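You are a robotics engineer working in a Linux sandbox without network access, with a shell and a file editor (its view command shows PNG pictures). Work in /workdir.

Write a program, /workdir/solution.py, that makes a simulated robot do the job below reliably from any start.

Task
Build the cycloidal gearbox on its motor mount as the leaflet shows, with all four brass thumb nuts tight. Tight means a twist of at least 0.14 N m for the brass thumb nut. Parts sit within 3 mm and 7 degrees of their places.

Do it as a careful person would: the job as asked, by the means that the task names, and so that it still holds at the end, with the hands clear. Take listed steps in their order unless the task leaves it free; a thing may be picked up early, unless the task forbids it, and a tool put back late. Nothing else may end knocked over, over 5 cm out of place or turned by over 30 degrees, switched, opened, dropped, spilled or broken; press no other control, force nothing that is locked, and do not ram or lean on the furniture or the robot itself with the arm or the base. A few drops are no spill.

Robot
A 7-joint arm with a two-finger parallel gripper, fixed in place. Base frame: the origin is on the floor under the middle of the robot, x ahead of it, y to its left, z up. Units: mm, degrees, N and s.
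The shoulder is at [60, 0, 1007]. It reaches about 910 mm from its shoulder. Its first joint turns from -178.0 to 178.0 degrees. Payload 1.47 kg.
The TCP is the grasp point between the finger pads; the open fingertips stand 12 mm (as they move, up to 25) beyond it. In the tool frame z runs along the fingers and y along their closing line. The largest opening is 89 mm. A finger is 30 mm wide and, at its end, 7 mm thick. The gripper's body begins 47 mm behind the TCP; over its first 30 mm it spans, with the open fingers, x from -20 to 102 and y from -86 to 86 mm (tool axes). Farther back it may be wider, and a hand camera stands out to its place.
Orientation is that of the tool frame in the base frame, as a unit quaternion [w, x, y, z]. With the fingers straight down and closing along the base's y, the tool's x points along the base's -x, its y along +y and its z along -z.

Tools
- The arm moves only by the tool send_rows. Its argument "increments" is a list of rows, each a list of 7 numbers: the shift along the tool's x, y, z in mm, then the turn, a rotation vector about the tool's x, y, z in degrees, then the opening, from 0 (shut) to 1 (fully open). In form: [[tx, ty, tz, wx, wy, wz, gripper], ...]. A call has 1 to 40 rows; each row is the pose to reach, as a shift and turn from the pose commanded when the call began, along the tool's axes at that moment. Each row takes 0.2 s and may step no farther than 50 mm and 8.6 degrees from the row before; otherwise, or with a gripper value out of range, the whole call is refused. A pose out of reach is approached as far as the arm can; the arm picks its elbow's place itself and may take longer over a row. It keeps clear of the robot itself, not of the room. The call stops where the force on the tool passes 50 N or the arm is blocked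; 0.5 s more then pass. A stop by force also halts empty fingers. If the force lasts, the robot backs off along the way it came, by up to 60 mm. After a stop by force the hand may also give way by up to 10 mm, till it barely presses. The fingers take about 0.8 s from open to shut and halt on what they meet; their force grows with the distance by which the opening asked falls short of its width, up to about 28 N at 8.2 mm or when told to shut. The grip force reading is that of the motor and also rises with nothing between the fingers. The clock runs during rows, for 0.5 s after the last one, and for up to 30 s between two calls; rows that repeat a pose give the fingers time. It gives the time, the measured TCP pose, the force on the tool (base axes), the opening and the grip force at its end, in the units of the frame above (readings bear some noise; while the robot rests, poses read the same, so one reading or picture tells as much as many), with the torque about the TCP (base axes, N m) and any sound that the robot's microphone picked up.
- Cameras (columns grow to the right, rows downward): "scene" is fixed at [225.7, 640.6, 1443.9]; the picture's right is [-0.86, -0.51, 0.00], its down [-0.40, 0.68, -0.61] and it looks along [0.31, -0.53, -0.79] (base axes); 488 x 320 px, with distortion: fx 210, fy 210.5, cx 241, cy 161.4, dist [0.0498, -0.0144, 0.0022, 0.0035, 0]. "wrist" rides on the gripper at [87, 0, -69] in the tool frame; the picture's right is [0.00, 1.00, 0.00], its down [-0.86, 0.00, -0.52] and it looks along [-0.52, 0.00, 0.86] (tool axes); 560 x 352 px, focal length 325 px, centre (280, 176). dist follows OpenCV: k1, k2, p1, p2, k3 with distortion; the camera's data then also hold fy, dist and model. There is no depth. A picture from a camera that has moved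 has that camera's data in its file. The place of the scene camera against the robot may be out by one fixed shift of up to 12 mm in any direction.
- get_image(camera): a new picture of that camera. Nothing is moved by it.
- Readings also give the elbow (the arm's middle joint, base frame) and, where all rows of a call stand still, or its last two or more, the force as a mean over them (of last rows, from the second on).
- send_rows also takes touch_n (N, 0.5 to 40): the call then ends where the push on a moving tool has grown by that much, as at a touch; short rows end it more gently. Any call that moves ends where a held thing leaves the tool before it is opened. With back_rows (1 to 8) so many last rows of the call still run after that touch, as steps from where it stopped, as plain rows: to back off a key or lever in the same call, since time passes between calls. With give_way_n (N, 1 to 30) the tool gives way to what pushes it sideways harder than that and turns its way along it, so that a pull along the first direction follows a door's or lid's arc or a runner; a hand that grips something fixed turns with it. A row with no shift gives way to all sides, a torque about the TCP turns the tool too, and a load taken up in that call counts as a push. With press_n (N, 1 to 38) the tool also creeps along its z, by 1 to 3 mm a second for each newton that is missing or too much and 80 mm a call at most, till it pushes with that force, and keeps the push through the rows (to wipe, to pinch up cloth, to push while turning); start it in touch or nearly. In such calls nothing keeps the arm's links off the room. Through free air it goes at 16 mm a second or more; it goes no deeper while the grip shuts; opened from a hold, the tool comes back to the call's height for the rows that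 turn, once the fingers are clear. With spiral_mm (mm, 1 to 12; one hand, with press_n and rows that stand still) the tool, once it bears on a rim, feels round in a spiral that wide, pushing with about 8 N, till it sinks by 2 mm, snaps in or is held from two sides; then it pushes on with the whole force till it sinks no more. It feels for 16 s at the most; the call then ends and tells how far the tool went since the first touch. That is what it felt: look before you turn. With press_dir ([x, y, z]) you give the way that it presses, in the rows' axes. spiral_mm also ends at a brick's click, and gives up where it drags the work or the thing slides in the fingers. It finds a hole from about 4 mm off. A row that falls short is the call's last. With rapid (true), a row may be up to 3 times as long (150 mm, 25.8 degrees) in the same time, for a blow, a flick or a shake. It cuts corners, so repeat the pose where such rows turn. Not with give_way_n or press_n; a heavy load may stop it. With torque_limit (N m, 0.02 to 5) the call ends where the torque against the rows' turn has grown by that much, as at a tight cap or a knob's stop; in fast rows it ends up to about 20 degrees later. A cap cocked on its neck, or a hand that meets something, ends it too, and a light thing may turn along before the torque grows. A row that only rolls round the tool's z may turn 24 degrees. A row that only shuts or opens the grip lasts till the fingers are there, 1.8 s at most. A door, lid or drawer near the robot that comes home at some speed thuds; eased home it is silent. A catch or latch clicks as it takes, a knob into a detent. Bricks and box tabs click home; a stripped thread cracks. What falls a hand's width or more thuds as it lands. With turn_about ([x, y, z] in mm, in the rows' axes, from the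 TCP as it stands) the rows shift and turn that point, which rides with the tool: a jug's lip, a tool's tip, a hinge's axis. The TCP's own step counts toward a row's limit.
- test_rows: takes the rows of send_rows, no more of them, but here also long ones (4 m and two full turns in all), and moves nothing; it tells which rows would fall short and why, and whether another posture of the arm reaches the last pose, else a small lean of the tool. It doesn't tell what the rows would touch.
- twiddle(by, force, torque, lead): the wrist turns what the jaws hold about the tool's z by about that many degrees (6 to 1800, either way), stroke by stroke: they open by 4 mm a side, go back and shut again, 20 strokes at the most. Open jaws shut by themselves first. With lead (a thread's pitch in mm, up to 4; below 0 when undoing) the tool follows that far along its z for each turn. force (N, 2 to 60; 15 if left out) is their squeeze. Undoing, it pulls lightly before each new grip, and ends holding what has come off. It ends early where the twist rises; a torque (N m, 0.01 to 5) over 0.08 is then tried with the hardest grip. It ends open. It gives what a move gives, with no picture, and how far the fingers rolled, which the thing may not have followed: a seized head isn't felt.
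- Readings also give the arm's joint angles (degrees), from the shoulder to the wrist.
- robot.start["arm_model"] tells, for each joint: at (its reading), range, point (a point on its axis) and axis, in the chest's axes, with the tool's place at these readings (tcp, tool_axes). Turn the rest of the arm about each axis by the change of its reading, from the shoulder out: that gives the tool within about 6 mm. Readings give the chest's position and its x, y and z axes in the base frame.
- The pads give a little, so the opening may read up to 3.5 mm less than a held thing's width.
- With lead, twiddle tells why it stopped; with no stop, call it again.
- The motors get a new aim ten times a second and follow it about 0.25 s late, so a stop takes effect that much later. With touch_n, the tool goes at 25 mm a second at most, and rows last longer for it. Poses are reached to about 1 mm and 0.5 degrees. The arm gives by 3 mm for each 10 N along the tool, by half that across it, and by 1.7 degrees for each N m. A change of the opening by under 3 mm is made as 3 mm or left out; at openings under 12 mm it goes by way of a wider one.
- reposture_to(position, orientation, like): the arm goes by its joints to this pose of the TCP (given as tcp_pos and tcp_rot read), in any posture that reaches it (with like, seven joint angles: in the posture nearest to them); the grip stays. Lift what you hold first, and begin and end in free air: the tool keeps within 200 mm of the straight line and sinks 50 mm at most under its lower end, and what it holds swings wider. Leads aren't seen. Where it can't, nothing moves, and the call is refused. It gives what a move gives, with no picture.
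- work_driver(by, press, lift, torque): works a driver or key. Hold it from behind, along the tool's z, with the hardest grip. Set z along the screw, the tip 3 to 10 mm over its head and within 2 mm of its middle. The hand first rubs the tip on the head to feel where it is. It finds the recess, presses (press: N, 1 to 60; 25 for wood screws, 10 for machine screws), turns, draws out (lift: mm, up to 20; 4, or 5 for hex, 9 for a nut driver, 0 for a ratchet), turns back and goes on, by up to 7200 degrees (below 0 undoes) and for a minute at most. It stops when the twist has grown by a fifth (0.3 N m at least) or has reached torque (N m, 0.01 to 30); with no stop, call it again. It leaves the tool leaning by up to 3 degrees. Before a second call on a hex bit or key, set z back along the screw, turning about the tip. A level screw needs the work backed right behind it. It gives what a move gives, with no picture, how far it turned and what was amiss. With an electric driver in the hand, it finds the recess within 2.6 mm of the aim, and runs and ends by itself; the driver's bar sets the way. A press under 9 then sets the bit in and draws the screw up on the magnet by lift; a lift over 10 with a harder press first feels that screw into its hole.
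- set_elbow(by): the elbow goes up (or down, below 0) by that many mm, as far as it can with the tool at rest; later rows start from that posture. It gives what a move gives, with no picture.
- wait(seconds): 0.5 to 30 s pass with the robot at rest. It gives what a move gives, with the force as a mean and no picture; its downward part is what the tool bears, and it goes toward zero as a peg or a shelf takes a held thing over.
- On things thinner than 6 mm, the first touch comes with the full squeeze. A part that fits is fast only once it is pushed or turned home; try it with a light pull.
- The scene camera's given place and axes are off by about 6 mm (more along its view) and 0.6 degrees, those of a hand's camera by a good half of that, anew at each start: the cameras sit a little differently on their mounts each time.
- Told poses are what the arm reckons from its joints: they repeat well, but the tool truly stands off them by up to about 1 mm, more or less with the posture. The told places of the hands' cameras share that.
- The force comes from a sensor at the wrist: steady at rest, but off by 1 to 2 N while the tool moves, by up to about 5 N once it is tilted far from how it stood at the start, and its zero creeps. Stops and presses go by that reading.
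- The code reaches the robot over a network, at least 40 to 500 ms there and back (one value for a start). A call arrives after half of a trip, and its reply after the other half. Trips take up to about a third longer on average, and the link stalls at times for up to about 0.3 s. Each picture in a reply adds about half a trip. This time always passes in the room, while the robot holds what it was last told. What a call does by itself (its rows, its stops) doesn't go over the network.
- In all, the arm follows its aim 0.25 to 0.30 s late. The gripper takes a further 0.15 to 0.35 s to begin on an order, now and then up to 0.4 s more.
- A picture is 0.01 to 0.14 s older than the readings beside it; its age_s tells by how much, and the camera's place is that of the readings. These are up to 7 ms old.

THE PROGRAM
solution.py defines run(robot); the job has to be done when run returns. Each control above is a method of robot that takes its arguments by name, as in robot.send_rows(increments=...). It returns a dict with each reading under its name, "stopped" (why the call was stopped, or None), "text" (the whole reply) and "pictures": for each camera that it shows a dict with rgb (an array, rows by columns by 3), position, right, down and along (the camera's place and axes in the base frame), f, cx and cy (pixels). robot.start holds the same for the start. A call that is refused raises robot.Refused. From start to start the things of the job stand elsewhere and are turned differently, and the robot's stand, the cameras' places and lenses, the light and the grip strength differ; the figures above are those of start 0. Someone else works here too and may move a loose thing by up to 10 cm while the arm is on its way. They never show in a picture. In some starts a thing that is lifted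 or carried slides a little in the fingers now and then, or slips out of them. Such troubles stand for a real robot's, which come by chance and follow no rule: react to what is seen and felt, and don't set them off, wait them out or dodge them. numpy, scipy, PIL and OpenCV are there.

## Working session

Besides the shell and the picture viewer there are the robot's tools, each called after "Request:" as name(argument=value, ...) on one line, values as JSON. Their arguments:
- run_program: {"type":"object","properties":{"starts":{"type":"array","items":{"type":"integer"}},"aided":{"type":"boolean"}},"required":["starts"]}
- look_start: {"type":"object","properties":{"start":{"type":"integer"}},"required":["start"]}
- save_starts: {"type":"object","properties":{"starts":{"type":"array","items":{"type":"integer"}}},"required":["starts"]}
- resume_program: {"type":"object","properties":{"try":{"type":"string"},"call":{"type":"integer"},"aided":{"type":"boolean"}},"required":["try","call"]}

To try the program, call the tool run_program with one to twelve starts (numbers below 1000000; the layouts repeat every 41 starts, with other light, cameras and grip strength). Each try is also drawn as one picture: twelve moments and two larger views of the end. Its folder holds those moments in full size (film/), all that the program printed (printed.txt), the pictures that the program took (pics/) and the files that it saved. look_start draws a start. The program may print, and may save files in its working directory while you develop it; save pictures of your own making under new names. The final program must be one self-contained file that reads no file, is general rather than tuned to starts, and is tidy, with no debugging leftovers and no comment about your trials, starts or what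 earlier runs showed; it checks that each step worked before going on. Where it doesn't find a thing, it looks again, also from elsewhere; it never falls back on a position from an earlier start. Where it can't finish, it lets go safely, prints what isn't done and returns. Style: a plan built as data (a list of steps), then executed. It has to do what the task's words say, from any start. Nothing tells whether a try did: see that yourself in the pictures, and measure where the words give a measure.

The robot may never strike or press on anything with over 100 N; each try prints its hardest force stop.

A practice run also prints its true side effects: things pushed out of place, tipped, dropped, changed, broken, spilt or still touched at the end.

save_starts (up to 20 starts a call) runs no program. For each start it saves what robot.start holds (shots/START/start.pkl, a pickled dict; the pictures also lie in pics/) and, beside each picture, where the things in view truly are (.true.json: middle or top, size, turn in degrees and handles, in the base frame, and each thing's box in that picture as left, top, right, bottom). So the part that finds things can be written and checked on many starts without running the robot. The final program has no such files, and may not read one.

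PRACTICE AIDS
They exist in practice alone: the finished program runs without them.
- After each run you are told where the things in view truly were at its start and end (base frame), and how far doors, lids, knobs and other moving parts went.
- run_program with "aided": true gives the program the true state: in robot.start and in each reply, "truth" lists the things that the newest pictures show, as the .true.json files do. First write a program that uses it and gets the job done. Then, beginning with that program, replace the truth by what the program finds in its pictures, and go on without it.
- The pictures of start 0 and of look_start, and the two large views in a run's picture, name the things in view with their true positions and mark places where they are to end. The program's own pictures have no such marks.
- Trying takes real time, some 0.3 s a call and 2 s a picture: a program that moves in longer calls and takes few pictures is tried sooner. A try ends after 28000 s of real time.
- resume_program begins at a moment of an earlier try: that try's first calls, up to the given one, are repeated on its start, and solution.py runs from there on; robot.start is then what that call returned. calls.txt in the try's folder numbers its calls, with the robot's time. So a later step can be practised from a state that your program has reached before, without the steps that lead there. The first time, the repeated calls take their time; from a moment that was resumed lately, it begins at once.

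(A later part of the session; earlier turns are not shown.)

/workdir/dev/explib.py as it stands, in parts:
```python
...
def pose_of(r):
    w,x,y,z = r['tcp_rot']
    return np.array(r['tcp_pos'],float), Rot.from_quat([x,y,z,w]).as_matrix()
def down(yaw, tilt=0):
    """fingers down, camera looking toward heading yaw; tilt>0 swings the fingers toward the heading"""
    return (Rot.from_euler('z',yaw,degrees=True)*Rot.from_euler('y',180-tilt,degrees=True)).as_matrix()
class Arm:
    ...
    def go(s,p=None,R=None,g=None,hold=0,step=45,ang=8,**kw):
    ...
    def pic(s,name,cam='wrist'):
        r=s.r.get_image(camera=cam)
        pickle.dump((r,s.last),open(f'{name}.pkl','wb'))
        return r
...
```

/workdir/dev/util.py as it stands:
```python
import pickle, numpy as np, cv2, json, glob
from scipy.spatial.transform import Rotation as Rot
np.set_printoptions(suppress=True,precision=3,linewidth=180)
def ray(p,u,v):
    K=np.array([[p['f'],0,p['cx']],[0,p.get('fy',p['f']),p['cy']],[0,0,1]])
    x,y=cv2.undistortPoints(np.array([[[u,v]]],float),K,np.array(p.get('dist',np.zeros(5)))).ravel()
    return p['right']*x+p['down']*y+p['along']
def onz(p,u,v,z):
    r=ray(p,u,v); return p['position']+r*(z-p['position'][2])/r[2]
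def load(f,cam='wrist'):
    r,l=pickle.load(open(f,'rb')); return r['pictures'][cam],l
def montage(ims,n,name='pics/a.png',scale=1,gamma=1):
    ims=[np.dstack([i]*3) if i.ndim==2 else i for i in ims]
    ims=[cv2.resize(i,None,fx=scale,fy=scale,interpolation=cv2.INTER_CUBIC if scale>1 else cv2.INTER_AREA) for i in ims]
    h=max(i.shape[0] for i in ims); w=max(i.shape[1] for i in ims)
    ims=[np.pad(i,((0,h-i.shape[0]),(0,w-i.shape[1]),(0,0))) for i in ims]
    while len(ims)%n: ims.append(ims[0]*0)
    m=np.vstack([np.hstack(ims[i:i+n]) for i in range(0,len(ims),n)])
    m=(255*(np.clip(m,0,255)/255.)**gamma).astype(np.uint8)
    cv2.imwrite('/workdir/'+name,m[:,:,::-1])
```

View /workdir/pics/a.png

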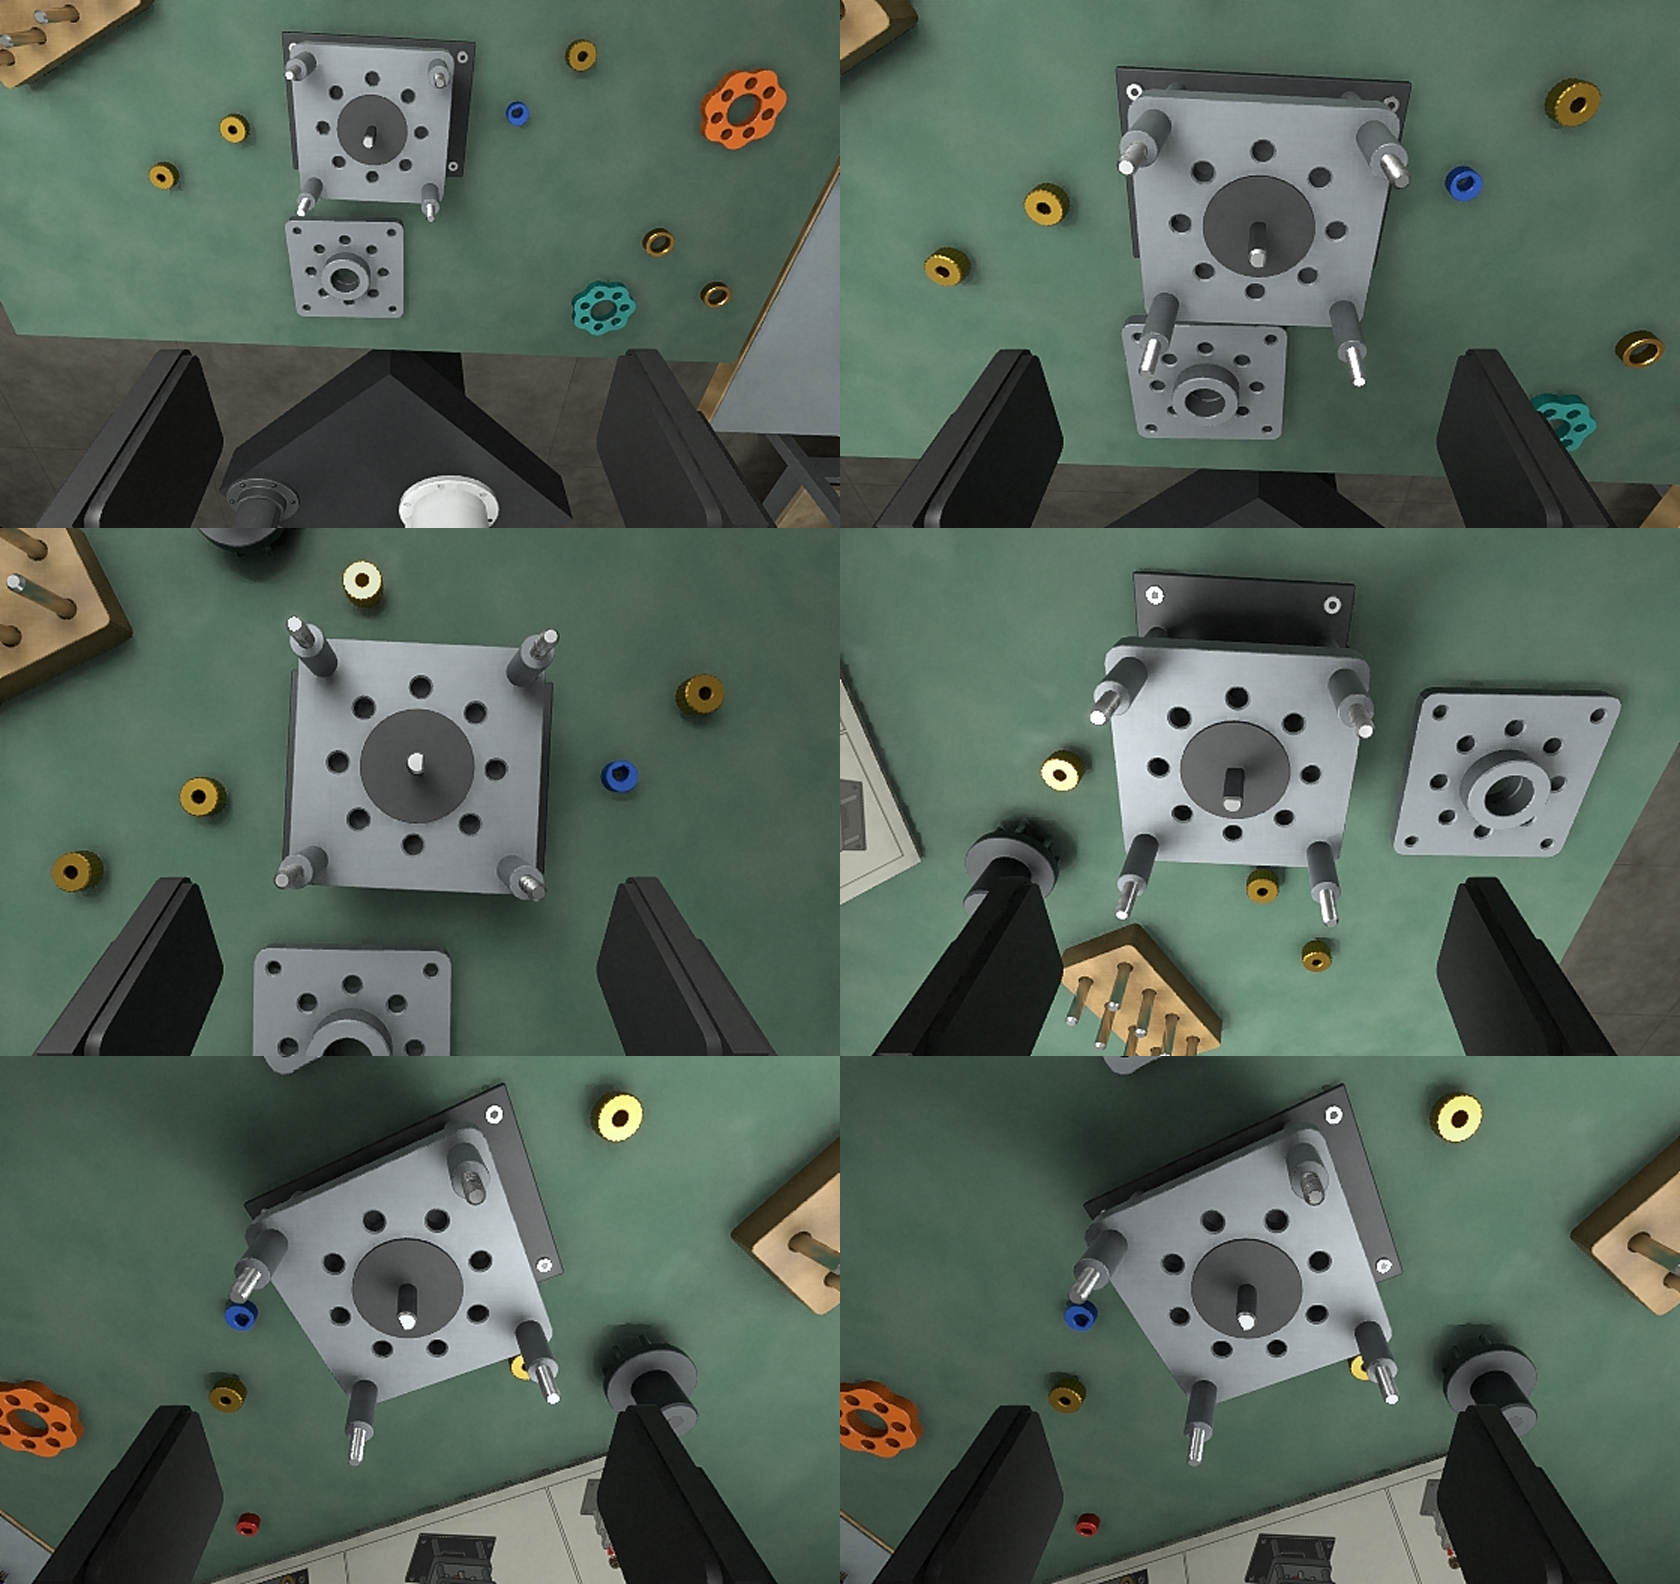

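View /workdir/pics/b.png

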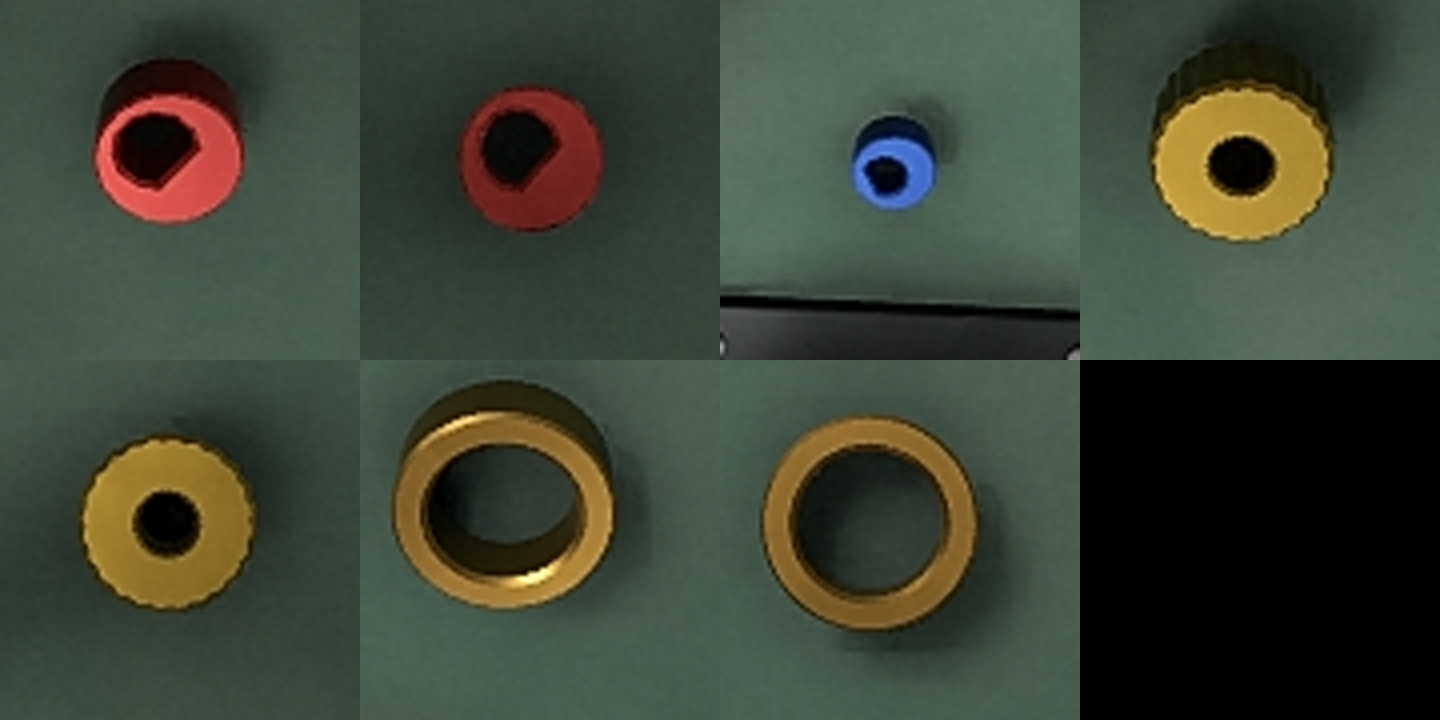

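View /workdir/pics/c.png

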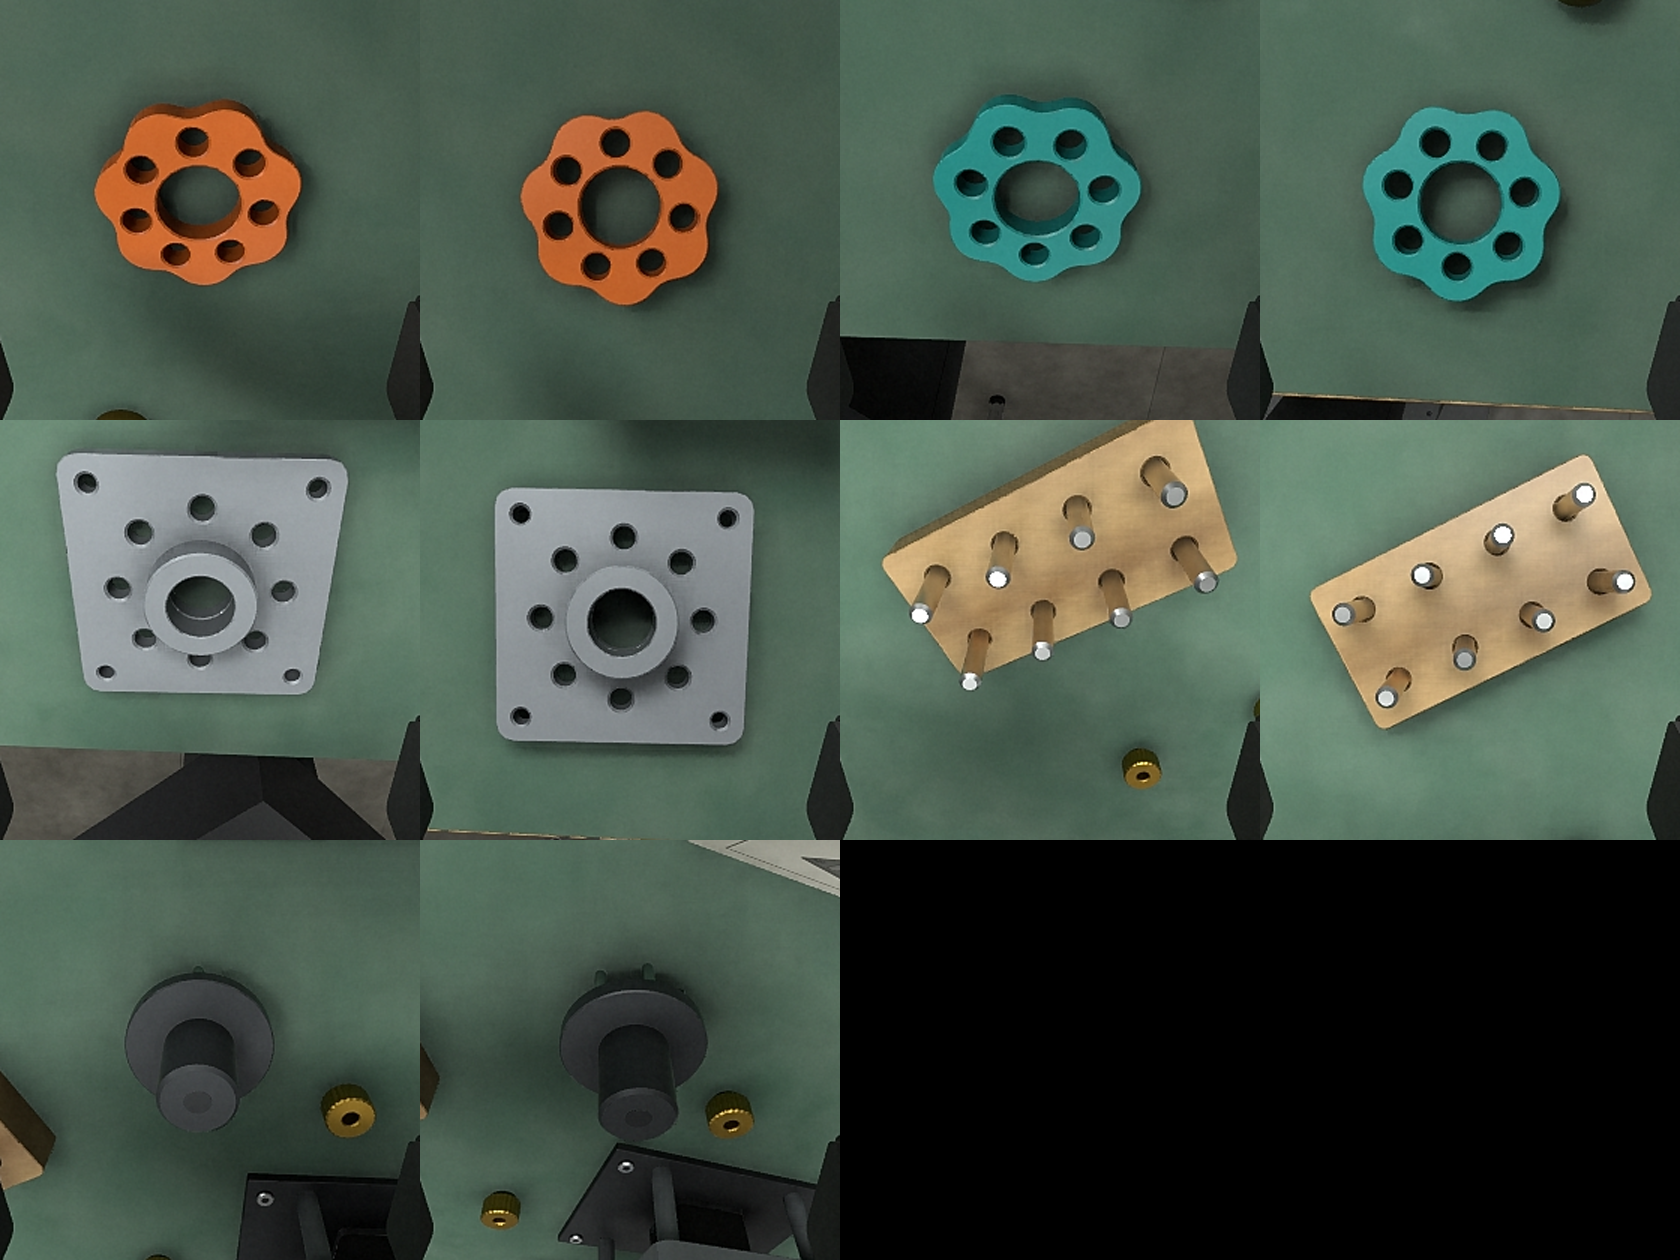

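```bash
cd /workdir && cat dev/explib.py > solution.py; cat >> solution.py <<'E'
def run(robot):
    a=Arm(robot)
    R=down(228); x,y,z,w=Rot.from_matrix(R).as_quat()
    r=robot.reposture_to(position=[400,240,1000],orientation=[w,x,y,z],like=[52,0,0,100,0,80,0]); a.last=r
    a.p,a.R=np.array([400,240,1000.]),R
    a.go([400,240,820])
    log=[]
    def L(tag): log.append((tag,a.p.copy(),a.R.copy(),{k:v for k,v in a.last.items()}))
    L('s')
    for k in range(3):
        a.last=robot.wait(seconds=1); L('wait')
    for k in range(20): a.go(a.p+[0.15,0,0]); L('x+')
    for k in range(20): a.go(a.p-[0.15,0,0]); L('x-')
    for k in range(12):
        a.go([400+0.15*(k//2),240,835]); a.go([400+0.15*(k//2),240,820]); L('rep')
    for k in range(8):
        a.go(a.p-[0,0,2]); L('z')
    for k in range(3):
        a.go(a.p-[0,0,3],touch_n=3); L('zt')
    for g in (1,.7,.5,.3,.2,.1,0):
        a.go([400,240,780],R,g=g,hold=3); L('g')
        a.pic(f'g{g}')
        r=a.go([400,240,745],R,touch_n=2,step=1); L('touch'); print(r['text'])
        a.last=robot.wait(seconds=.5); L('wait')
        a.go([400,240,780],R); L('up')
    pickle.dump(log,open('log.pkl','wb'))
    print('\n'*3000)
E
```

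```text
(no output)
```

Request:
run_program(starts=[26], aided=true)

```text
start 26: the program ran to its end; ended at 143 s after 115 calls; force stops 0; side effects: none; picture: runs/007_start26/film.png
truly, at the start (base frame, mm): red cam middle [600.0, 383.0, 744.0], turned -173.0 degrees; bronze bush middle [445.0, 172.0, 744.0], turned -139.0 degrees; orange lobed disc middle [546.0, 235.0, 744.0], turned -102.0 degrees; blue cam middle [420.0, 343.0, 744.0], turned 71.0 degrees; bronze bush middle [458.0, 86.0, 744.0], turned -180.0 degrees; teal lobed disc middle [371.0, 144.0, 744.0], turned -7.0 degrees; dark output flange middle [369.0, 571.0, 766.0], turned -53.0 degrees; square gearbox cover middle [225.0, 334.0, 752.0], turned 47.0 degrees; brass thumb nut middle [183.0, 494.0, 747.0], turned 168.0 degrees; brass thumb nut middle [388.0, 504.0, 747.0], turned -98.0 degrees; brass thumb nut middle [255.0, 479.0, 747.0], turned 67.0 degrees; brass thumb nut middle [477.0, 347.0, 747.0], turned -25.0 degrees; gearbox leaflet middle [628.0, 553.0, 873.0], turned -42.0 degrees; black relay middle [693.0, 134.0, 757.0], turned 47.0 degrees
truly, at the end (base frame, mm): red cam middle [600.0, 383.0, 744.0], turned -173.0 degrees; bronze bush middle [445.0, 172.0, 744.0], turned -139.0 degrees; orange lobed disc middle [546.0, 235.0, 744.0], turned -102.0 degrees; blue cam middle [420.0, 343.0, 744.0], turned 71.0 degrees; bronze bush middle [458.0, 86.0, 744.0], turned -180.0 degrees; teal lobed disc middle [371.0, 144.0, 744.0], turned -7.0 degrees; dark output flange middle [369.0, 571.0, 766.0], turned -53.0 degrees; square gearbox cover middle [225.0, 334.0, 752.0], turned 47.0 degrees; brass thumb nut middle [183.0, 494.0, 747.0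], turned 168.0 degrees; brass thumb nut middle [388.0, 504.0, 747.0], turned -98.0 degrees; brass thumb nut middle [255.0, 479.0, 747.0], turned 67.0 degrees; brass thumb nut middle [477.0, 347.0, 747.0], turned -25.0 degrees; black relay middle [693.0, 134.0, 757.0], turned 47.0 degrees; blue processor module middle [670.0, 55.0, 749.0], turned 43.0 degrees; purple stepper driver middle [742.0, 198.0, 751.0], turned -41.0 degrees; gearbox leaflet middle [628.0, 553.0, 873.0], turned -42.0 degrees
```

```bash
cd /workdir && grep -A14 "^go.*745" runs/007_start26/printed.txt | head -16; python3 - <<'E'
import sys; sys.path.insert(0,'dev')
from util import *
from explib import pose_of
for tag,p,R,r in pickle.load(open('runs/007_start26/log.pkl','rb')):
    pm,Rm=pose_of(r)
    print(tag,*np.round(p-[400,240,800],2),'|',*np.round(pm-[400,240,800],1),'|',*(r['joint angles'] if tag not in('g','touch','wait','up') else [r['width'],r['contact_force'][2],r['finger_force']]))
E
```

```text
go [400. 240. 745.] err [0.1 0.  7.1] [ 0.   -0.    0.26] F [-0.2, 0.1, 0.2] M [-0.01, -0.04, 0.01] w 88.8 0.1 t 88.2 stopped in row 30: the force on the tool changed by as much as was asked; the commanded pose now lies on the row's line, as far along as the tool got []
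time_s: 88.2
tcp_pos: [400.1, 240.0, 752.1]
tcp_rot: [0.0, 0.913, 0.409, 0.0]
contact_force: [-0.2, 0.1, 0.2]
moment: [-0.01, -0.04, 0.01]
width: 88.8
finger_force: 0.1
joint angles: [36.4, 14.8, -1.1, 140.3, 0.7, 24.9, -13.6]
elbow: [162.1, 74.2, 1277.0]
joints allow a turn about the tool's z of: [230.0, -210.0]
chest position: [-0.0, 0.1, 1007.2]
chest axes: [[1.0, 0.0, 0.0], [0.0, 1.0, 0.0], [0.0, 0.0, 1.0]]
stopped in row 30: the force on the tool changed by as much as was asked; the commanded pose now lies on the row's line, as far along as the tool got
go [400. 240. 780.] err [-1.1 -0.1  0.2] [ 0.05 -0.1  -0.2 ] F [-0.3, -0.3, -0.1] M [0.05, -0.04, 0.0] w 88.8 0.0 t 90.3 None []
--
s 0.0 0.0 20.0 | 0.2 0.4 19.8 | 32.3 4.3 3.0 139.1 -0.4 36.8 -12.7
wait 0.0 0.0 20.0 | -0.1 0.1 20.1 | 88.8 0.1 0.1
wait 0.0 0.0 20.0 | -0.2 0.1 20.1 | 88.8 0.2 0.0
wait 0.0 0.0 20.0 | -0.1 0.1 20.1 | 88.8 0.3 0.1
x+ 0.15 0.0 20.0 | -0.2 0.1 20.1 | 32.3 4.1 3.0 139.3 -0.4 36.6 -12.7
x+ 0.3 0.0 20.0 | 0.7 0.1 20.2 | 32.2 4.2 2.9 139.1 -0.4 36.6 -12.8
x+ 0.45 0.0 20.0 | 0.5 0.1 20.1 | 32.2 4.2 2.9 139.1 -0.4 36.6 -12.8
x+ 0.6 0.0 20.0 | 0.6 0.1 20.1 | 32.2 4.2 2.9 139.1 -0.4 36.6 -12.8
x+ 0.75 0.0 20.0 | 0.6 0.1 20.1 | 32.2 4.2 2.9 139.1 -0.4 36.6 -12.8
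x+ 0.9 0.0 20.0 | 0.5 0.1 20.1 | 32.2 4.2 2.9 139.1 -0.4 36.6 -12.8
x+ 1.05 0.0 20.0 | 0.6 0.1 20.1 | 32.2 4.2 2.9 139.1 -0.4 36.6 -12.8
x+ 1.2 0.0 20.0 | 0.6 0.1 20.1 | 32.2 4.2 2.9 139.1 -0.4 36.6 -12.8
x+ 1.35 0.0 20.0 | 0.5 0.1 20.1 | 32.2 4.2 2.9 139.1 -0.4 36.6 -12.8
x+ 1.5 0.0 20.0 | 1.7 0.0 20.3 | 32.2 4.3 2.9 138.9 -0.4 36.7 -12.9
x+ 1.65 0.0 20.0 | 1.6 0.0 20.2 | 32.2 4.3 2.9 139.0 -0.4 36.7 -12.9
x+ 1.8 0.0 20.0 | 1.6 0.1 20.2 | 32.2 4.3 2.9 139.0 -0.4 36.7 -12.9
x+ 1.95 0.0 20.0 | 1.6 0.1 20.2 | 32.2 4.3 2.9 139.0 -0.4 36.7 -12.9
x+ 2.1 0.0 20.0 | 1.6 0.1 20.2 | 32.2 4.3 2.9 139.0 -0.4 36.7 -12.9
x+ 2.25 0.0 20.0 | 1.6 0.1 20.2 | 32.2 4.3 2.9 139.0 -0.4 36.7 -12.9
x+ 2.4 0.0 20.0 | 1.6 0.1 20.2 | 32.2 4.3 2.9 139.0 -0.4 36.7 -12.9
x+ 2.55 0.0 20.0 | 2.7 0.0 20.4 | 32.1 4.5 2.9 138.8 -0.4 36.7 -13.0
x+ 2.7 0.0 20.0 | 2.6 0.1 20.3 | 32.1 4.5 2.9 138.8 -0.4 36.7 -13.0
x+ 2.85 0.0 20.0 | 2.6 0.0 20.3 | 32.1 4.5 2.9 138.8 -0.4 36.7 -13.0
x+ 3.0 0.0 20.0 | 2.6 0.0 20.3 | 32.1 4.5 2.9 138.8 -0.4 36.7 -13.0
x- 2.85 0.0 20.0 | 2.6 0.1 20.3 | 32.1 4.5 2.9 138.8 -0.4 36.7 -13.0
x- 2.7 0.0 20.0 | 2.6 0.0 20.3 | 32.1 4.5 2.9 138.8 -0.4 36.7 -13.0
x- 2.55 0.0 20.0 | 2.6 0.0 20.3 | 32.1 4.5 2.9 138.8 -0.4 36.7 -13.0
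x- 2.4 0.0 20.0 | 2.6 0.0 20.3 | 32.1 4.5 2.9 138.8 -0.4 36.7 -13.0
x- 2.25 0.0 20.0 | 2.6 0.1 20.4 | 32.1 4.5 2.9 138.8 -0.4 36.7 -13.0
x- 2.1 0.0 20.0 | 1.6 0.1 20.2 | 32.2 4.3 2.9 139.0 -0.4 36.7 -12.9
x- 1.95 0.0 20.0 | 1.7 0.1 20.3 | 32.2 4.3 2.9 139.0 -0.4 36.7 -12.9
x- 1.8 0.0 20.0 | 1.7 0.1 20.2 | 32.2 4.3 2.9 139.0 -0.4 36.7 -12.9
x- 1.65 0.0 20.0 | 1.7 0.1 20.3 | 32.2 4.3 2.9 139.0 -0.4 36.7 -12.9
x- 1.5 0.0 20.0 | 1.7 0.1 20.2 | 32.2 4.3 2.9 139.0 -0.4 36.7 -12.9
x- 1.35 0.0 20.0 | 1.7 0.1 20.3 | 32.2 4.3 2.9 139.0 -0.4 36.7 -12.9
x- 1.2 0.0 20.0 | 1.7 0.1 20.2 | 32.2 4.3 2.9 139.0 -0.4 36.7 -12.9
x- 1.05 0.0 20.0 | 0.6 0.2 20.4 | 32.2 4.2 3.0 139.1 -0.4 36.6 -12.8
x- 0.9 0.0 20.0 | 0.8 0.1 20.5 | 32.2 4.2 3.0 139.1 -0.4 36.6 -12.8
x- 0.75 0.0 20.0 | 0.8 0.1 20.4 | 32.2 4.2 3.0 139.1 -0.4 36.6 -12.8
x- 0.6 0.0 20.0 | 0.8 0.1 20.5 | 32.2 4.2 3.0 139.1 -0.4 36.6 -12.8
x- 0.45 0.0 20.0 | 0.8 0.1 20.4 | 32.2 4.2 3.0 139.1 -0.4 36.6 -12.8
x- 0.3 0.0 20.0 | 0.8 0.1 20.5 | 32.2 4.2 3.0 139.1 -0.4 36.6 -12.8
x- 0.15 0.0 20.0 | 0.8 0.1 20.4 | 32.2 4.2 3.0 139.1 -0.4 36.6 -12.8
x- 0.0 0.0 20.0 | -0.4 0.2 20.3 | 32.3 4.1 3.0 139.3 -0.4 36.6 -12.7
rep 0.0 0.0 20.0 | -0.5 0.2 20.2 | 32.1 4.1 3.1 139.2 -0.4 36.7 -12.7
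rep 0.0 0.0 20.0 | -0.5 -0.4 20.1 | 31.9 4.1 3.3 139.3 -0.4 36.6 -12.8
rep 0.15 0.0 20.0 | 0.2 0.1 19.9 | 31.8 4.2 3.4 139.2 -0.4 36.6 -12.7
rep 0.15 0.0 20.0 | -0.2 0.1 20.2 | 31.7 4.1 3.5 139.2 -0.4 36.7 -12.7
rep 0.3 0.0 20.0 | 0.7 0.0 20.2 | 31.5 4.2 3.6 139.1 -0.4 36.7 -12.8
rep 0.3 0.0 20.0 | -0.3 -0.1 20.3 | 31.4 4.1 3.8 139.2 -0.4 36.7 -12.7
rep 0.45 0.0 20.0 | 0.6 0.2 19.7 | 31.3 4.3 3.9 139.1 -0.5 36.6 -12.7
rep 0.45 0.0 20.0 | 0.5 -0.3 19.7 | 31.1 4.2 4.0 139.2 -0.5 36.6 -12.8
rep 0.6 0.0 20.0 | 0.8 0.4 20.5 | 31.0 4.3 4.2 139.0 -0.5 36.7 -12.7
rep 0.6 0.0 20.0 | 0.6 0.2 21.0 | 30.9 4.2 4.3 139.1 -0.5 36.8 -12.7
rep 0.75 0.0 20.0 | 0.4 -0.1 19.7 | 30.7 4.3 4.4 139.1 -0.5 36.6 -12.6
rep 0.75 0.0 20.0 | 0.4 0.0 19.7 | 30.6 4.2 4.5 139.2 -0.6 36.6 -12.7
z 0.75 0.0 18.0 | 0.5 -0.1 17.5 | 30.6 4.6 4.5 139.2 -0.6 36.2 -12.6
z 0.75 0.0 16.0 | 0.8 -0.1 15.8 | 30.6 4.8 4.5 139.3 -0.7 35.8 -12.6
z 0.75 0.0 14.0 | 0.6 -0.2 13.7 | 30.6 5.1 4.5 139.4 -0.7 35.5 -12.6
z 0.75 0.0 12.0 | 0.5 0.1 11.4 | 30.6 5.5 4.5 139.4 -0.7 35.2 -12.5
z 0.75 0.0 10.0 | 0.9 0.1 9.6 | 30.6 5.7 4.5 139.4 -0.8 34.8 -12.5
z 0.75 0.0 8.0 | 1.0 0.4 8.3 | 30.6 6.0 4.5 139.5 -0.8 34.5 -12.5
z 0.75 0.0 6.0 | 0.8 0.0 6.5 | 30.6 6.2 4.5 139.5 -0.9 34.2 -12.4
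z 0.75 0.0 4.0 | 0.5 0.1 4.3 | 30.6 6.5 4.5 139.6 -0.9 33.9 -12.4
zt 0.75 0.0 1.0 | 0.6 0.0 0.6 | 30.6 7.1 4.5 139.7 -1.0 33.3 -12.3
zt 0.75 0.0 -2.0 | 0.8 0.2 -2.4 | 30.6 7.6 4.5 139.7 -1.1 32.7 -12.3
zt 0.75 0.0 -5.0 | 1.1 0.4 -5.1 | 30.6 8.0 4.5 139.8 -1.2 32.2 -12.2
g 0.0 0.0 -20.0 | -0.1 -0.3 -20.0 | 88.8 0.1 0.1
touch 0.1 0.0 -47.9 | 0.1 0.0 -47.9 | 88.8 0.2 0.1
wait 0.1 0.0 -47.9 | 0.1 -0.1 -47.9 | 88.8 0.0 0.0
up 0.0 0.0 -20.0 | -1.1 -0.1 -19.8 | 88.8 -0.1 0.0
g 0.0 0.0 -20.0 | -0.8 0.1 -19.8 | 61.9 0.0 0.0
touch 0.0 0.2 -39.5 | 0.0 0.2 -39.5 | 61.9 -0.1 0.0
wait 0.0 0.2 -39.5 | 0.0 0.2 -39.5 | 61.9 -0.2 0.1
up 0.0 0.0 -20.0 | -0.8 -0.1 -20.0 | 61.9 0.0 0.1
g 0.0 0.0 -20.0 | -0.6 0.0 -20.2 | 44.1 -0.2 0.0
touch 0.1 -0.2 -36.4 | 0.1 -0.2 -36.4 | 44.1 0.3 0.0
wait 0.1 -0.2 -36.4 | 0.2 -0.1 -36.3 | 44.1 0.1 0.1
up 0.0 0.0 -20.0 | -0.3 -0.3 -19.7 | 44.1 0.2 0.0
g 0.0 0.0 -20.0 | -0.2 -0.2 -19.8 | 26.9 0.1 0.0
touch -0.7 0.3 -35.2 | -0.7 0.3 -35.2 | 26.9 0.3 0.1
wait -0.7 0.3 -35.2 | -0.8 0.3 -35.2 | 26.9 0.0 0.1
up 0.0 0.0 -20.0 | 0.0 -0.4 -20.6 | 26.9 -0.1 0.1
g 0.0 0.0 -20.0 | 0.0 -0.4 -20.3 | 18.1 -0.1 0.0
touch 0.6 -0.2 -34.9 | 0.6 -0.2 -34.9 | 18.1 0.3 0.1
wait 0.6 -0.2 -34.9 | 0.5 -0.3 -34.9 | 18.1 0.3 0.1
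up 0.0 0.0 -20.0 | -0.4 -0.3 -19.5 | 18.1 0.2 0.0
g 0.0 0.0 -20.0 | -0.4 0.1 -19.9 | 8.0 -0.1 0.0
touch -0.2 0.0 -35.1 | -0.2 0.0 -35.1 | 8.0 0.2 0.1
wait -0.2 0.0 -35.1 | -0.2 0.0 -35.1 | 8.0 0.0 0.1
up 0.0 0.0 -20.0 | -0.5 -0.2 -20.5 | 8.0 -0.4 0.1
g 0.0 0.0 -20.0 | -0.5 -0.3 -20.3 | 0.0 -0.3 21.4
touch 0.1 0.0 -35.8 | 0.1 0.0 -35.8 | 0.0 0.2 21.8
wait 0.1 0.0 -35.8 | 0.0 0.0 -35.8 | 0.0 0.4 22.0
up 0.0 0.0 -20.0 | -0.1 0.1 -19.7 | 0.0 -0.3 22.0
```

```bash
cd /workdir && python3 - <<'E'
import sys; sys.path.insert(0,'dev')
from util import *
K=('red cam','blue cam','bronze bush','orange lobed disc','teal lobed disc','steel ring pin','dark output flange','square gearbox cover','brass thumb nut')
rr={k:[] for k in K}; ims=[]; zs=set(); gaps=[]
for s in range(40):
    th={}
    for c in ['scene','wrist']:
        for x in json.load(open(f'shots/{s}/pics/000_{c}.true.json'))['things']:
            if x['name'] in K: th[tuple(x['centre'])]=x
    for c,x in th.items():
        rr[x['name']].append((round(np.hypot(c[0]-60,c[1])),s)); zs.add((x['name'],*x['foot_top_z'],x['tilt'],*x['size']))
        for c2,y in th.items():
            if c2<c and 'pin' not in x['name']+y['name']: gaps.append(round(np.hypot(c[0]-c2[0],c[1]-c2[1])-x['size'][0]/2-y['size'][0]/2))
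    p=pickle.load(open(f'shots/{s}/start.pkl','rb'))['pictures']['scene']
    X,Y=np.meshgrid(np.arange(-200,1100,6.),np.arange(1100,-500,-6.))
    P=np.stack([X,Y,X*0+740],-1)-p['position']; C=P@np.array([p['right'],p['down'],p['along']]).T
    x,y=C[...,0]/C[...,2],C[...,1]/C[...,2]; r2=np.minimum(x*x+y*y,3); k=p['dist']; g=1+k[0]*r2+k[1]*r2*r2
    im=cv2.remap(p['rgb'],(x*g*p['f']+p['cx']).astype('f4'),(y*g*p['fy']+p['cy']).astype('f4'),cv2.INTER_LINEAR)
    cv2.circle(im,(43,183),120,(255,255,0)); cv2.putText(im,str(s),(3,15),0,.5,(255,255,255))
    ims.append(im)
montage(ims,8,gamma=.7)
for k in K: v=sorted(rr[k]); print(k,v[:3],v[-6:])
print(zs); print(sorted(gaps)[:20])
E
```

```text
red cam [(276, 32), (339, 11), (343, 15)] [(678, 14), (699, 6), (722, 13), (764, 16), (776, 7), (818, 10)]
blue cam [(305, 35), (323, 19), (331, 14)] [(724, 16), (753, 23), (754, 25), (762, 33), (783, 5), (840, 7)]
bronze bush [(357, 25), (362, 8), (373, 37)] [(717, 6), (725, 34), (774, 7), (782, 0), (803, 13), (820, 5)]
orange lobed disc [(243, 12), (321, 31), (339, 18)] [(650, 30), (667, 9), (680, 17), (691, 7), (736, 2), (762, 4)]
teal lobed disc [(343, 26), (412, 12), (427, 6)] [(685, 0), (733, 22), (758, 23), (786, 17), (786, 30), (790, 5)]
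steel ring pin [(293, 22), (293, 22), (323, 22)] [(717, 30), (717, 33), (729, 33), (729, 33), (743, 33), (757, 33)]
dark output flange [(280, 16), (321, 12), (383, 29)] [(703, 2), (722, 34), (748, 30), (755, 22), (764, 5), (774, 17)]
square gearbox cover [(287, 22), (333, 18), (339, 16)] [(505, 5), (512, 7), (519, 10), (526, 38), (538, 33), (563, 0)]
brass thumb nut [(291, 14), (324, 32), (351, 38)] [(705, 1), (710, 39), (718, 20), (746, 7), (770, 39), (796, 0)]
{('blue cam', 740.0, 749.0, 0, 16.0, 16.0, 9.0), ('brass thumb nut', 740.0, 754.0, 0, 20.0, 20.0, 14.0), ('teal lobed disc', 740.0, 749.0, 0, 57.0, 58.0, 9.0), ('square gearbox cover', 740.0, 764.0, 0, 100.0, 100.0, 24.0), ('red cam', 740.0, 749.0, 0, 16.0, 16.0, 9.0), ('dark output flange', 740.0, 792.0, 0, 50.0, 50.0, 52.0), ('bronze bush', 740.0, 749.0, 0, 24.0, 24.0, 9.0), ('steel ring pin', 745.0, 791.0, 0, 8.0, 8.0, 46.0), ('orange lobed disc', 740.0, 749.0, 0, 57.0, 58.0, 9.0)}
[22, 23, 29, 29, 29, 31, 32, 32, 33, 34, 34, 34, 35, 35, 35, 36, 37, 37, 37, 37]
```

View /workdir/pics/a.png

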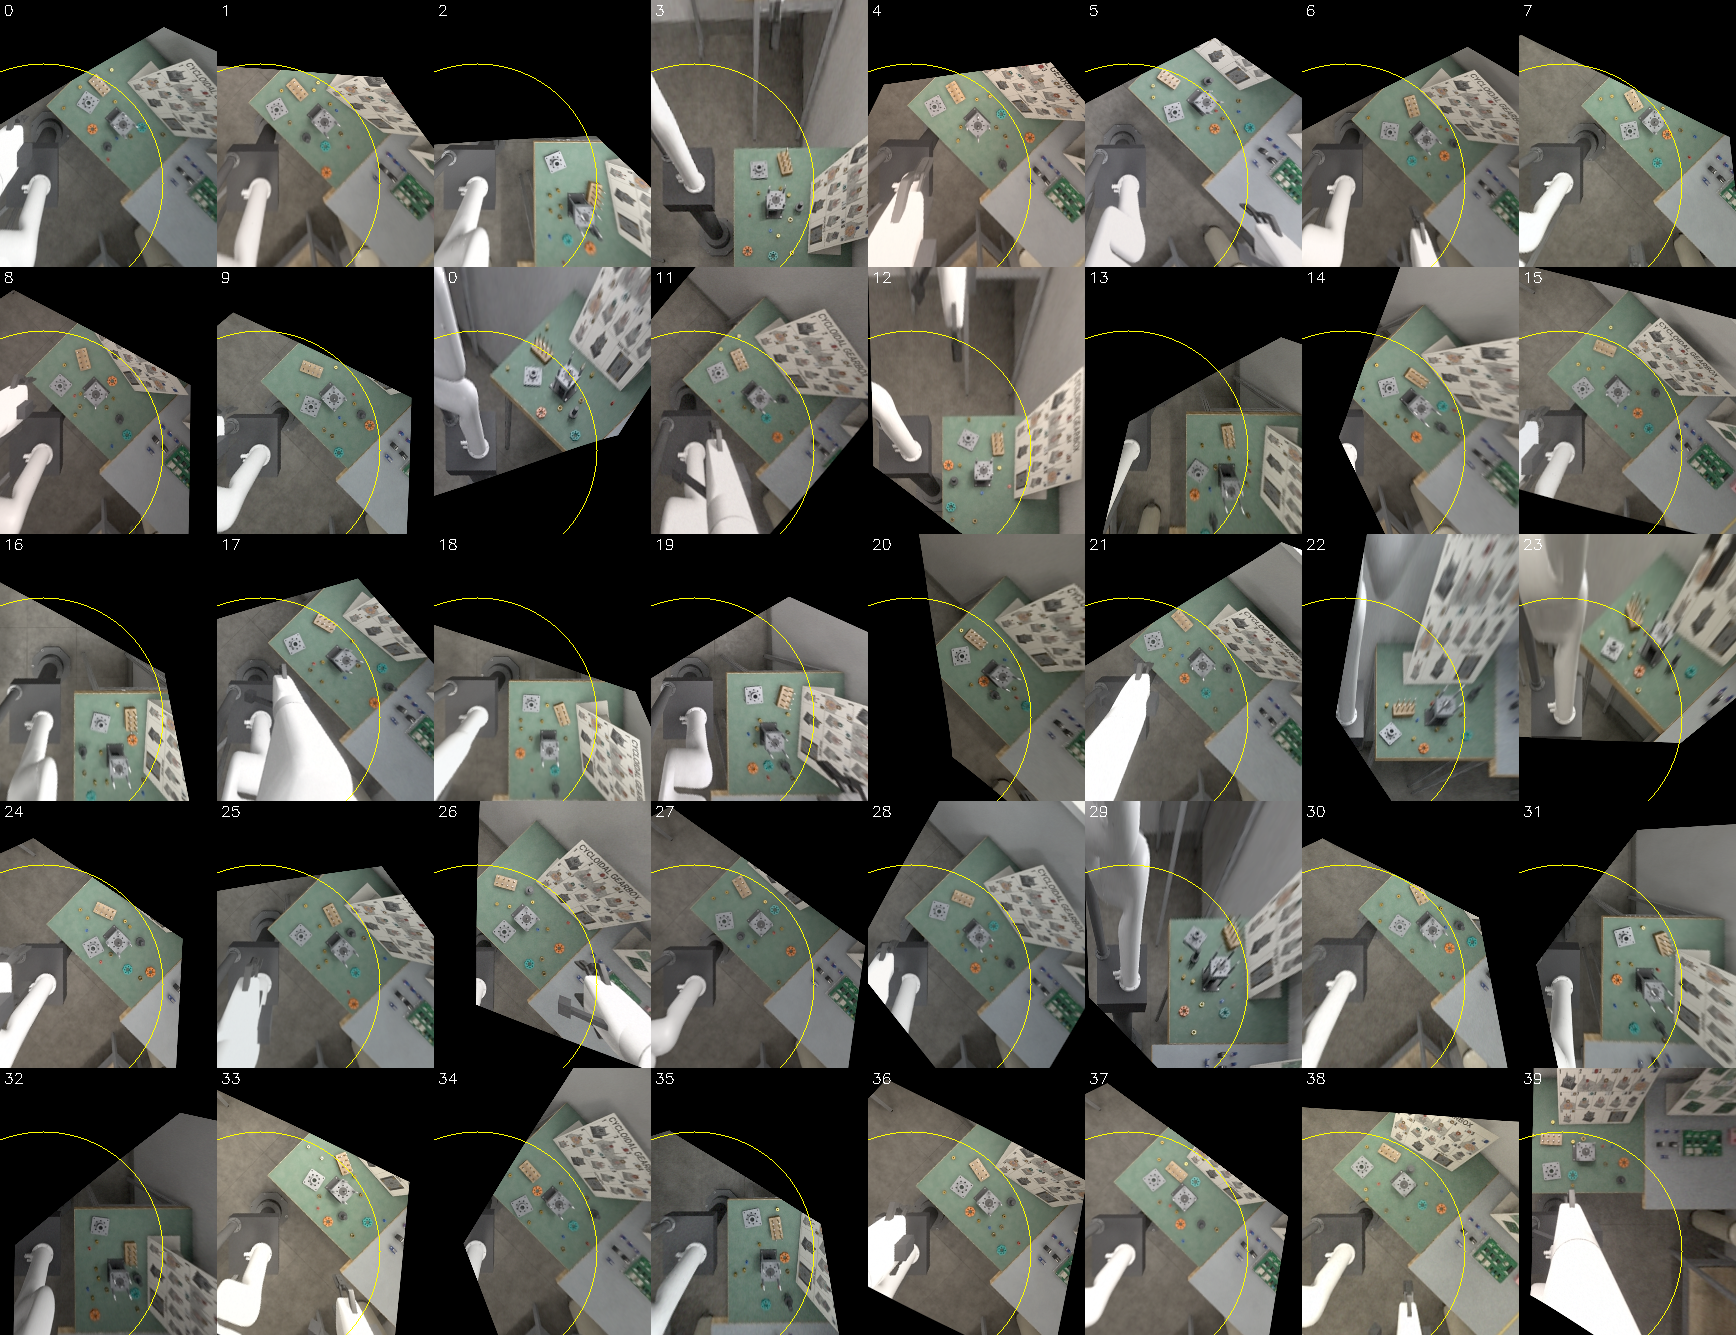

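```bash
cd /workdir && cat > dev/geo.py <<'E'
from util import *
from scipy.optimize import least_squares
from scipy.ndimage import gaussian_filter1d
class V:
    def __init__(s,p):
        s.rgb=p['rgb'].astype('f4'); R=np.array([p['right'],p['down'],p['along']]).T
        s.R0=Rot.from_matrix(R).as_matrix(); s.p0=np.array(p['position']); s.f0=p['f']; s.c=np.array([p['cx']-.5,p['cy']-.5]); s.set(np.zeros(8))
    def set(s,c):
        s.R=s.R0@Rot.from_rotvec(c[3:6],degrees=True).as_matrix(); s.p=s.p0+s.R0@c[:3]; s.f=s.f0*(1+c[6]/100); s.k=c[7]/100; return s
    def proj(s,P):
        C=(P-s.p)@s.R; x=C[...,:2]/C[...,2:]
        return x*s.f*(1+s.k*(x*x).sum(-1,keepdims=True))+s.c
    def at(s,P):
        uv=s.proj(P).astype('f4'); return cv2.remap(s.rgb,uv[...,0],uv[...,1],cv2.INTER_CUBIC)
    def top(s,c,half,res,yaw=0):
        g=np.arange(-half,half+1e-6,res); X,Y=np.meshgrid(g,-g)
        return s.at(place(np.stack([X,Y,X*0],-1),[*c,yaw]))
def circle(r,z,c=(0,0),n=32,a0=0,a1=360):
    a=np.radians(np.linspace(a0,a1,n,endpoint=False)); N=np.stack([np.cos(a),np.sin(a),a*0],1)
    return np.hstack([N*r+[*c,z],N])
def line(p,q,z,n=12):
    p,q=np.array(p,float),np.array(q,float); d=(q-p)/np.linalg.norm(q-p)
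    return np.array([[*(p+(q-p)*t),z,d[1],-d[0],0] for t in np.linspace(0,1,n)])
def pol(r,a): return r*np.array([np.cos(np.radians(a)),np.sin(np.radians(a))])
def place(P,q):
    R=Rot.from_euler('z',q[3],degrees=True).as_matrix()
    if P.shape[-1]==3: return P@R.T+q[:3]
    return np.hstack([P[:,:3]@R.T+q[:3],P[:,3:]@R.T])
def edges(v,M,w):
    s=np.linspace(-w,w,int(w*20)+1)
    I=v.at(M[:,None,:3]+M[:,None,3:]*s[None,:,None])
    g=np.linalg.norm(gaussian_filter1d(I,2.5,axis=1,order=1),axis=2)
    k=g.argmax(1); ok=(k>2)&(k<len(s)-3)&(g.max(1)>1.0)
    Q=M[:,:3]+M[:,3:]*s[k][:,None]; uv=v.proj(Q); T=np.cross([0,0,1],M[:,3:]); t=v.proj(Q+.1*T)-uv; t/=np.linalg.norm(t,axis=1)[:,None]
    return uv,np.stack([t[:,1],-t[:,0]],1),ok
def fit(views,model,x0,sig,ws=(4,2,1.2,1.2),setv=None,verbose=True):
    x=np.array(x0,float); sig=np.array(sig,float)
    for w in ws:
        if setv: setv(x)
        E=[edges(v,model(x),w) for v in views]
        def res(y):
            if setv: setv(y)
            M=model(y)
            return np.concatenate([(((v.proj(M[:,:3])-uv)*n).sum(1))[ok] for v,(uv,n,ok) in zip(views,E)]+[(y-x0)/sig*.3])
        r=least_squares(res,x,loss='cauchy',f_scale=max(.3,w/2.5)); x=r.x
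    if verbose: print('n',len(r.fun),'mad',np.median(abs(r.fun)).round(3))
    return x
def draw(v,M,c,half=60,k=4):
    u=v.proj(np.array(c,float)).round().astype(int)
    A=np.array([[k,0,-(u[0]-half)*k],[0,k,-(u[1]-half)*k]],float)
    im=cv2.warpAffine(v.rgb,A,(2*half*k,2*half*k),flags=cv2.INTER_CUBIC).clip(0,255).astype(np.uint8)
    for q in v.proj(M[:,:3]): cv2.circle(im,tuple(((q-u+half)*k).round().astype(int).tolist()),1,(255,0,255),-1)
    return im
E
cat > dev/m1.py <<'E'
from geo import *
D='runs/006_start26/'
vs=[V(load(D+n+'.pkl')[0]) for n in ['over','m0','m1','m2','m3']]
px=[(372,130),(1259-840,226),(417,766-528),(1235-840,769-528),(407,1288-1056)]
def r(y):
    [v.set(np.r_[y[3:],0,0]) for v in vs]
    return np.r_[np.concatenate([v.proj(y[:3])-np.array(p)/1.5 for v,p in zip(vs,px)]),y[3:6]/10,y[6:]]
y=least_squares(r,[337,410,810,0,0,0,0,0,0]).x; print(y)
def model(x):
    R,rh,rd,zd,h=x[12:17]
    M=[circle(rh,0,pol(R,45*k),16) for k in range(8)]+[circle(rd,zd,n=48)]+[place(line((h,-28),(h,28),0),[0,0,0,90*k]) for k in range(4)]
    return place(np.vstack(M),x[8:12])
x=fit(vs,model,[*y[3:],0,0,*y[:3],-45,31,4.5,22,1,50],[3,3,3,.4,.4,.4,1,1,9,9,9,9,2,2,2,2,2],setv=lambda x:[v.set(x[:8]) for v in vs])
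print(x)
x=fit(vs,model,[*x[:6],0,0,*x[8:]],[3,3,3,.4,.4,.4,1e-4,1e-4,9,9,9,9,2,2,2,2,2],setv=lambda x:[v.set(x[:8]*[1,1,1,1,1,1,0,0]) for v in vs])
print(x); np.save('dev/cal26.npy',x)
for v in vs:
    print(fit([v],lambda q:model(np.r_[x[:8],q,x[12:]]),x[8:12],[9]*4,ws=(1.2,1.2),verbose=False))
montage([draw(v,model(x),x[8:11],100,3) for v in vs[1:]]+[vs[2].top(x[8:11]+[0,0,22],10,1/30,x[11]),vs[3].top(x[8:11]+[0,0,22],10,1/30,x[11])],3)
E
python3 dev/m1.py
```

```text
[344.502 415.701 798.662   2.39    1.91   -0.402   0.08    0.002  -0.03 ]
n 1136 mad 0.201
[  2.451   3.828   0.692   0.644   0.026  -0.498   1.716  -1.662 344.367 415.905 799.353 -44.408  31.878   4.298  23.041   1.9    49.846]
n 1137 mad 0.222
[  1.892   3.242   3.601   0.487   0.192  -0.665  -0.     -0.    344.363 415.924 799.478 -44.191  31.939   4.322  23.088   1.811  49.891]
[344.41  415.957 799.653 -44.162]
[344.41  415.87  799.407 -44.241]
[344.302 415.976 799.579 -44.233]
[344.246 415.97  799.299 -44.186]
[344.435 415.909 799.418 -44.233]
```

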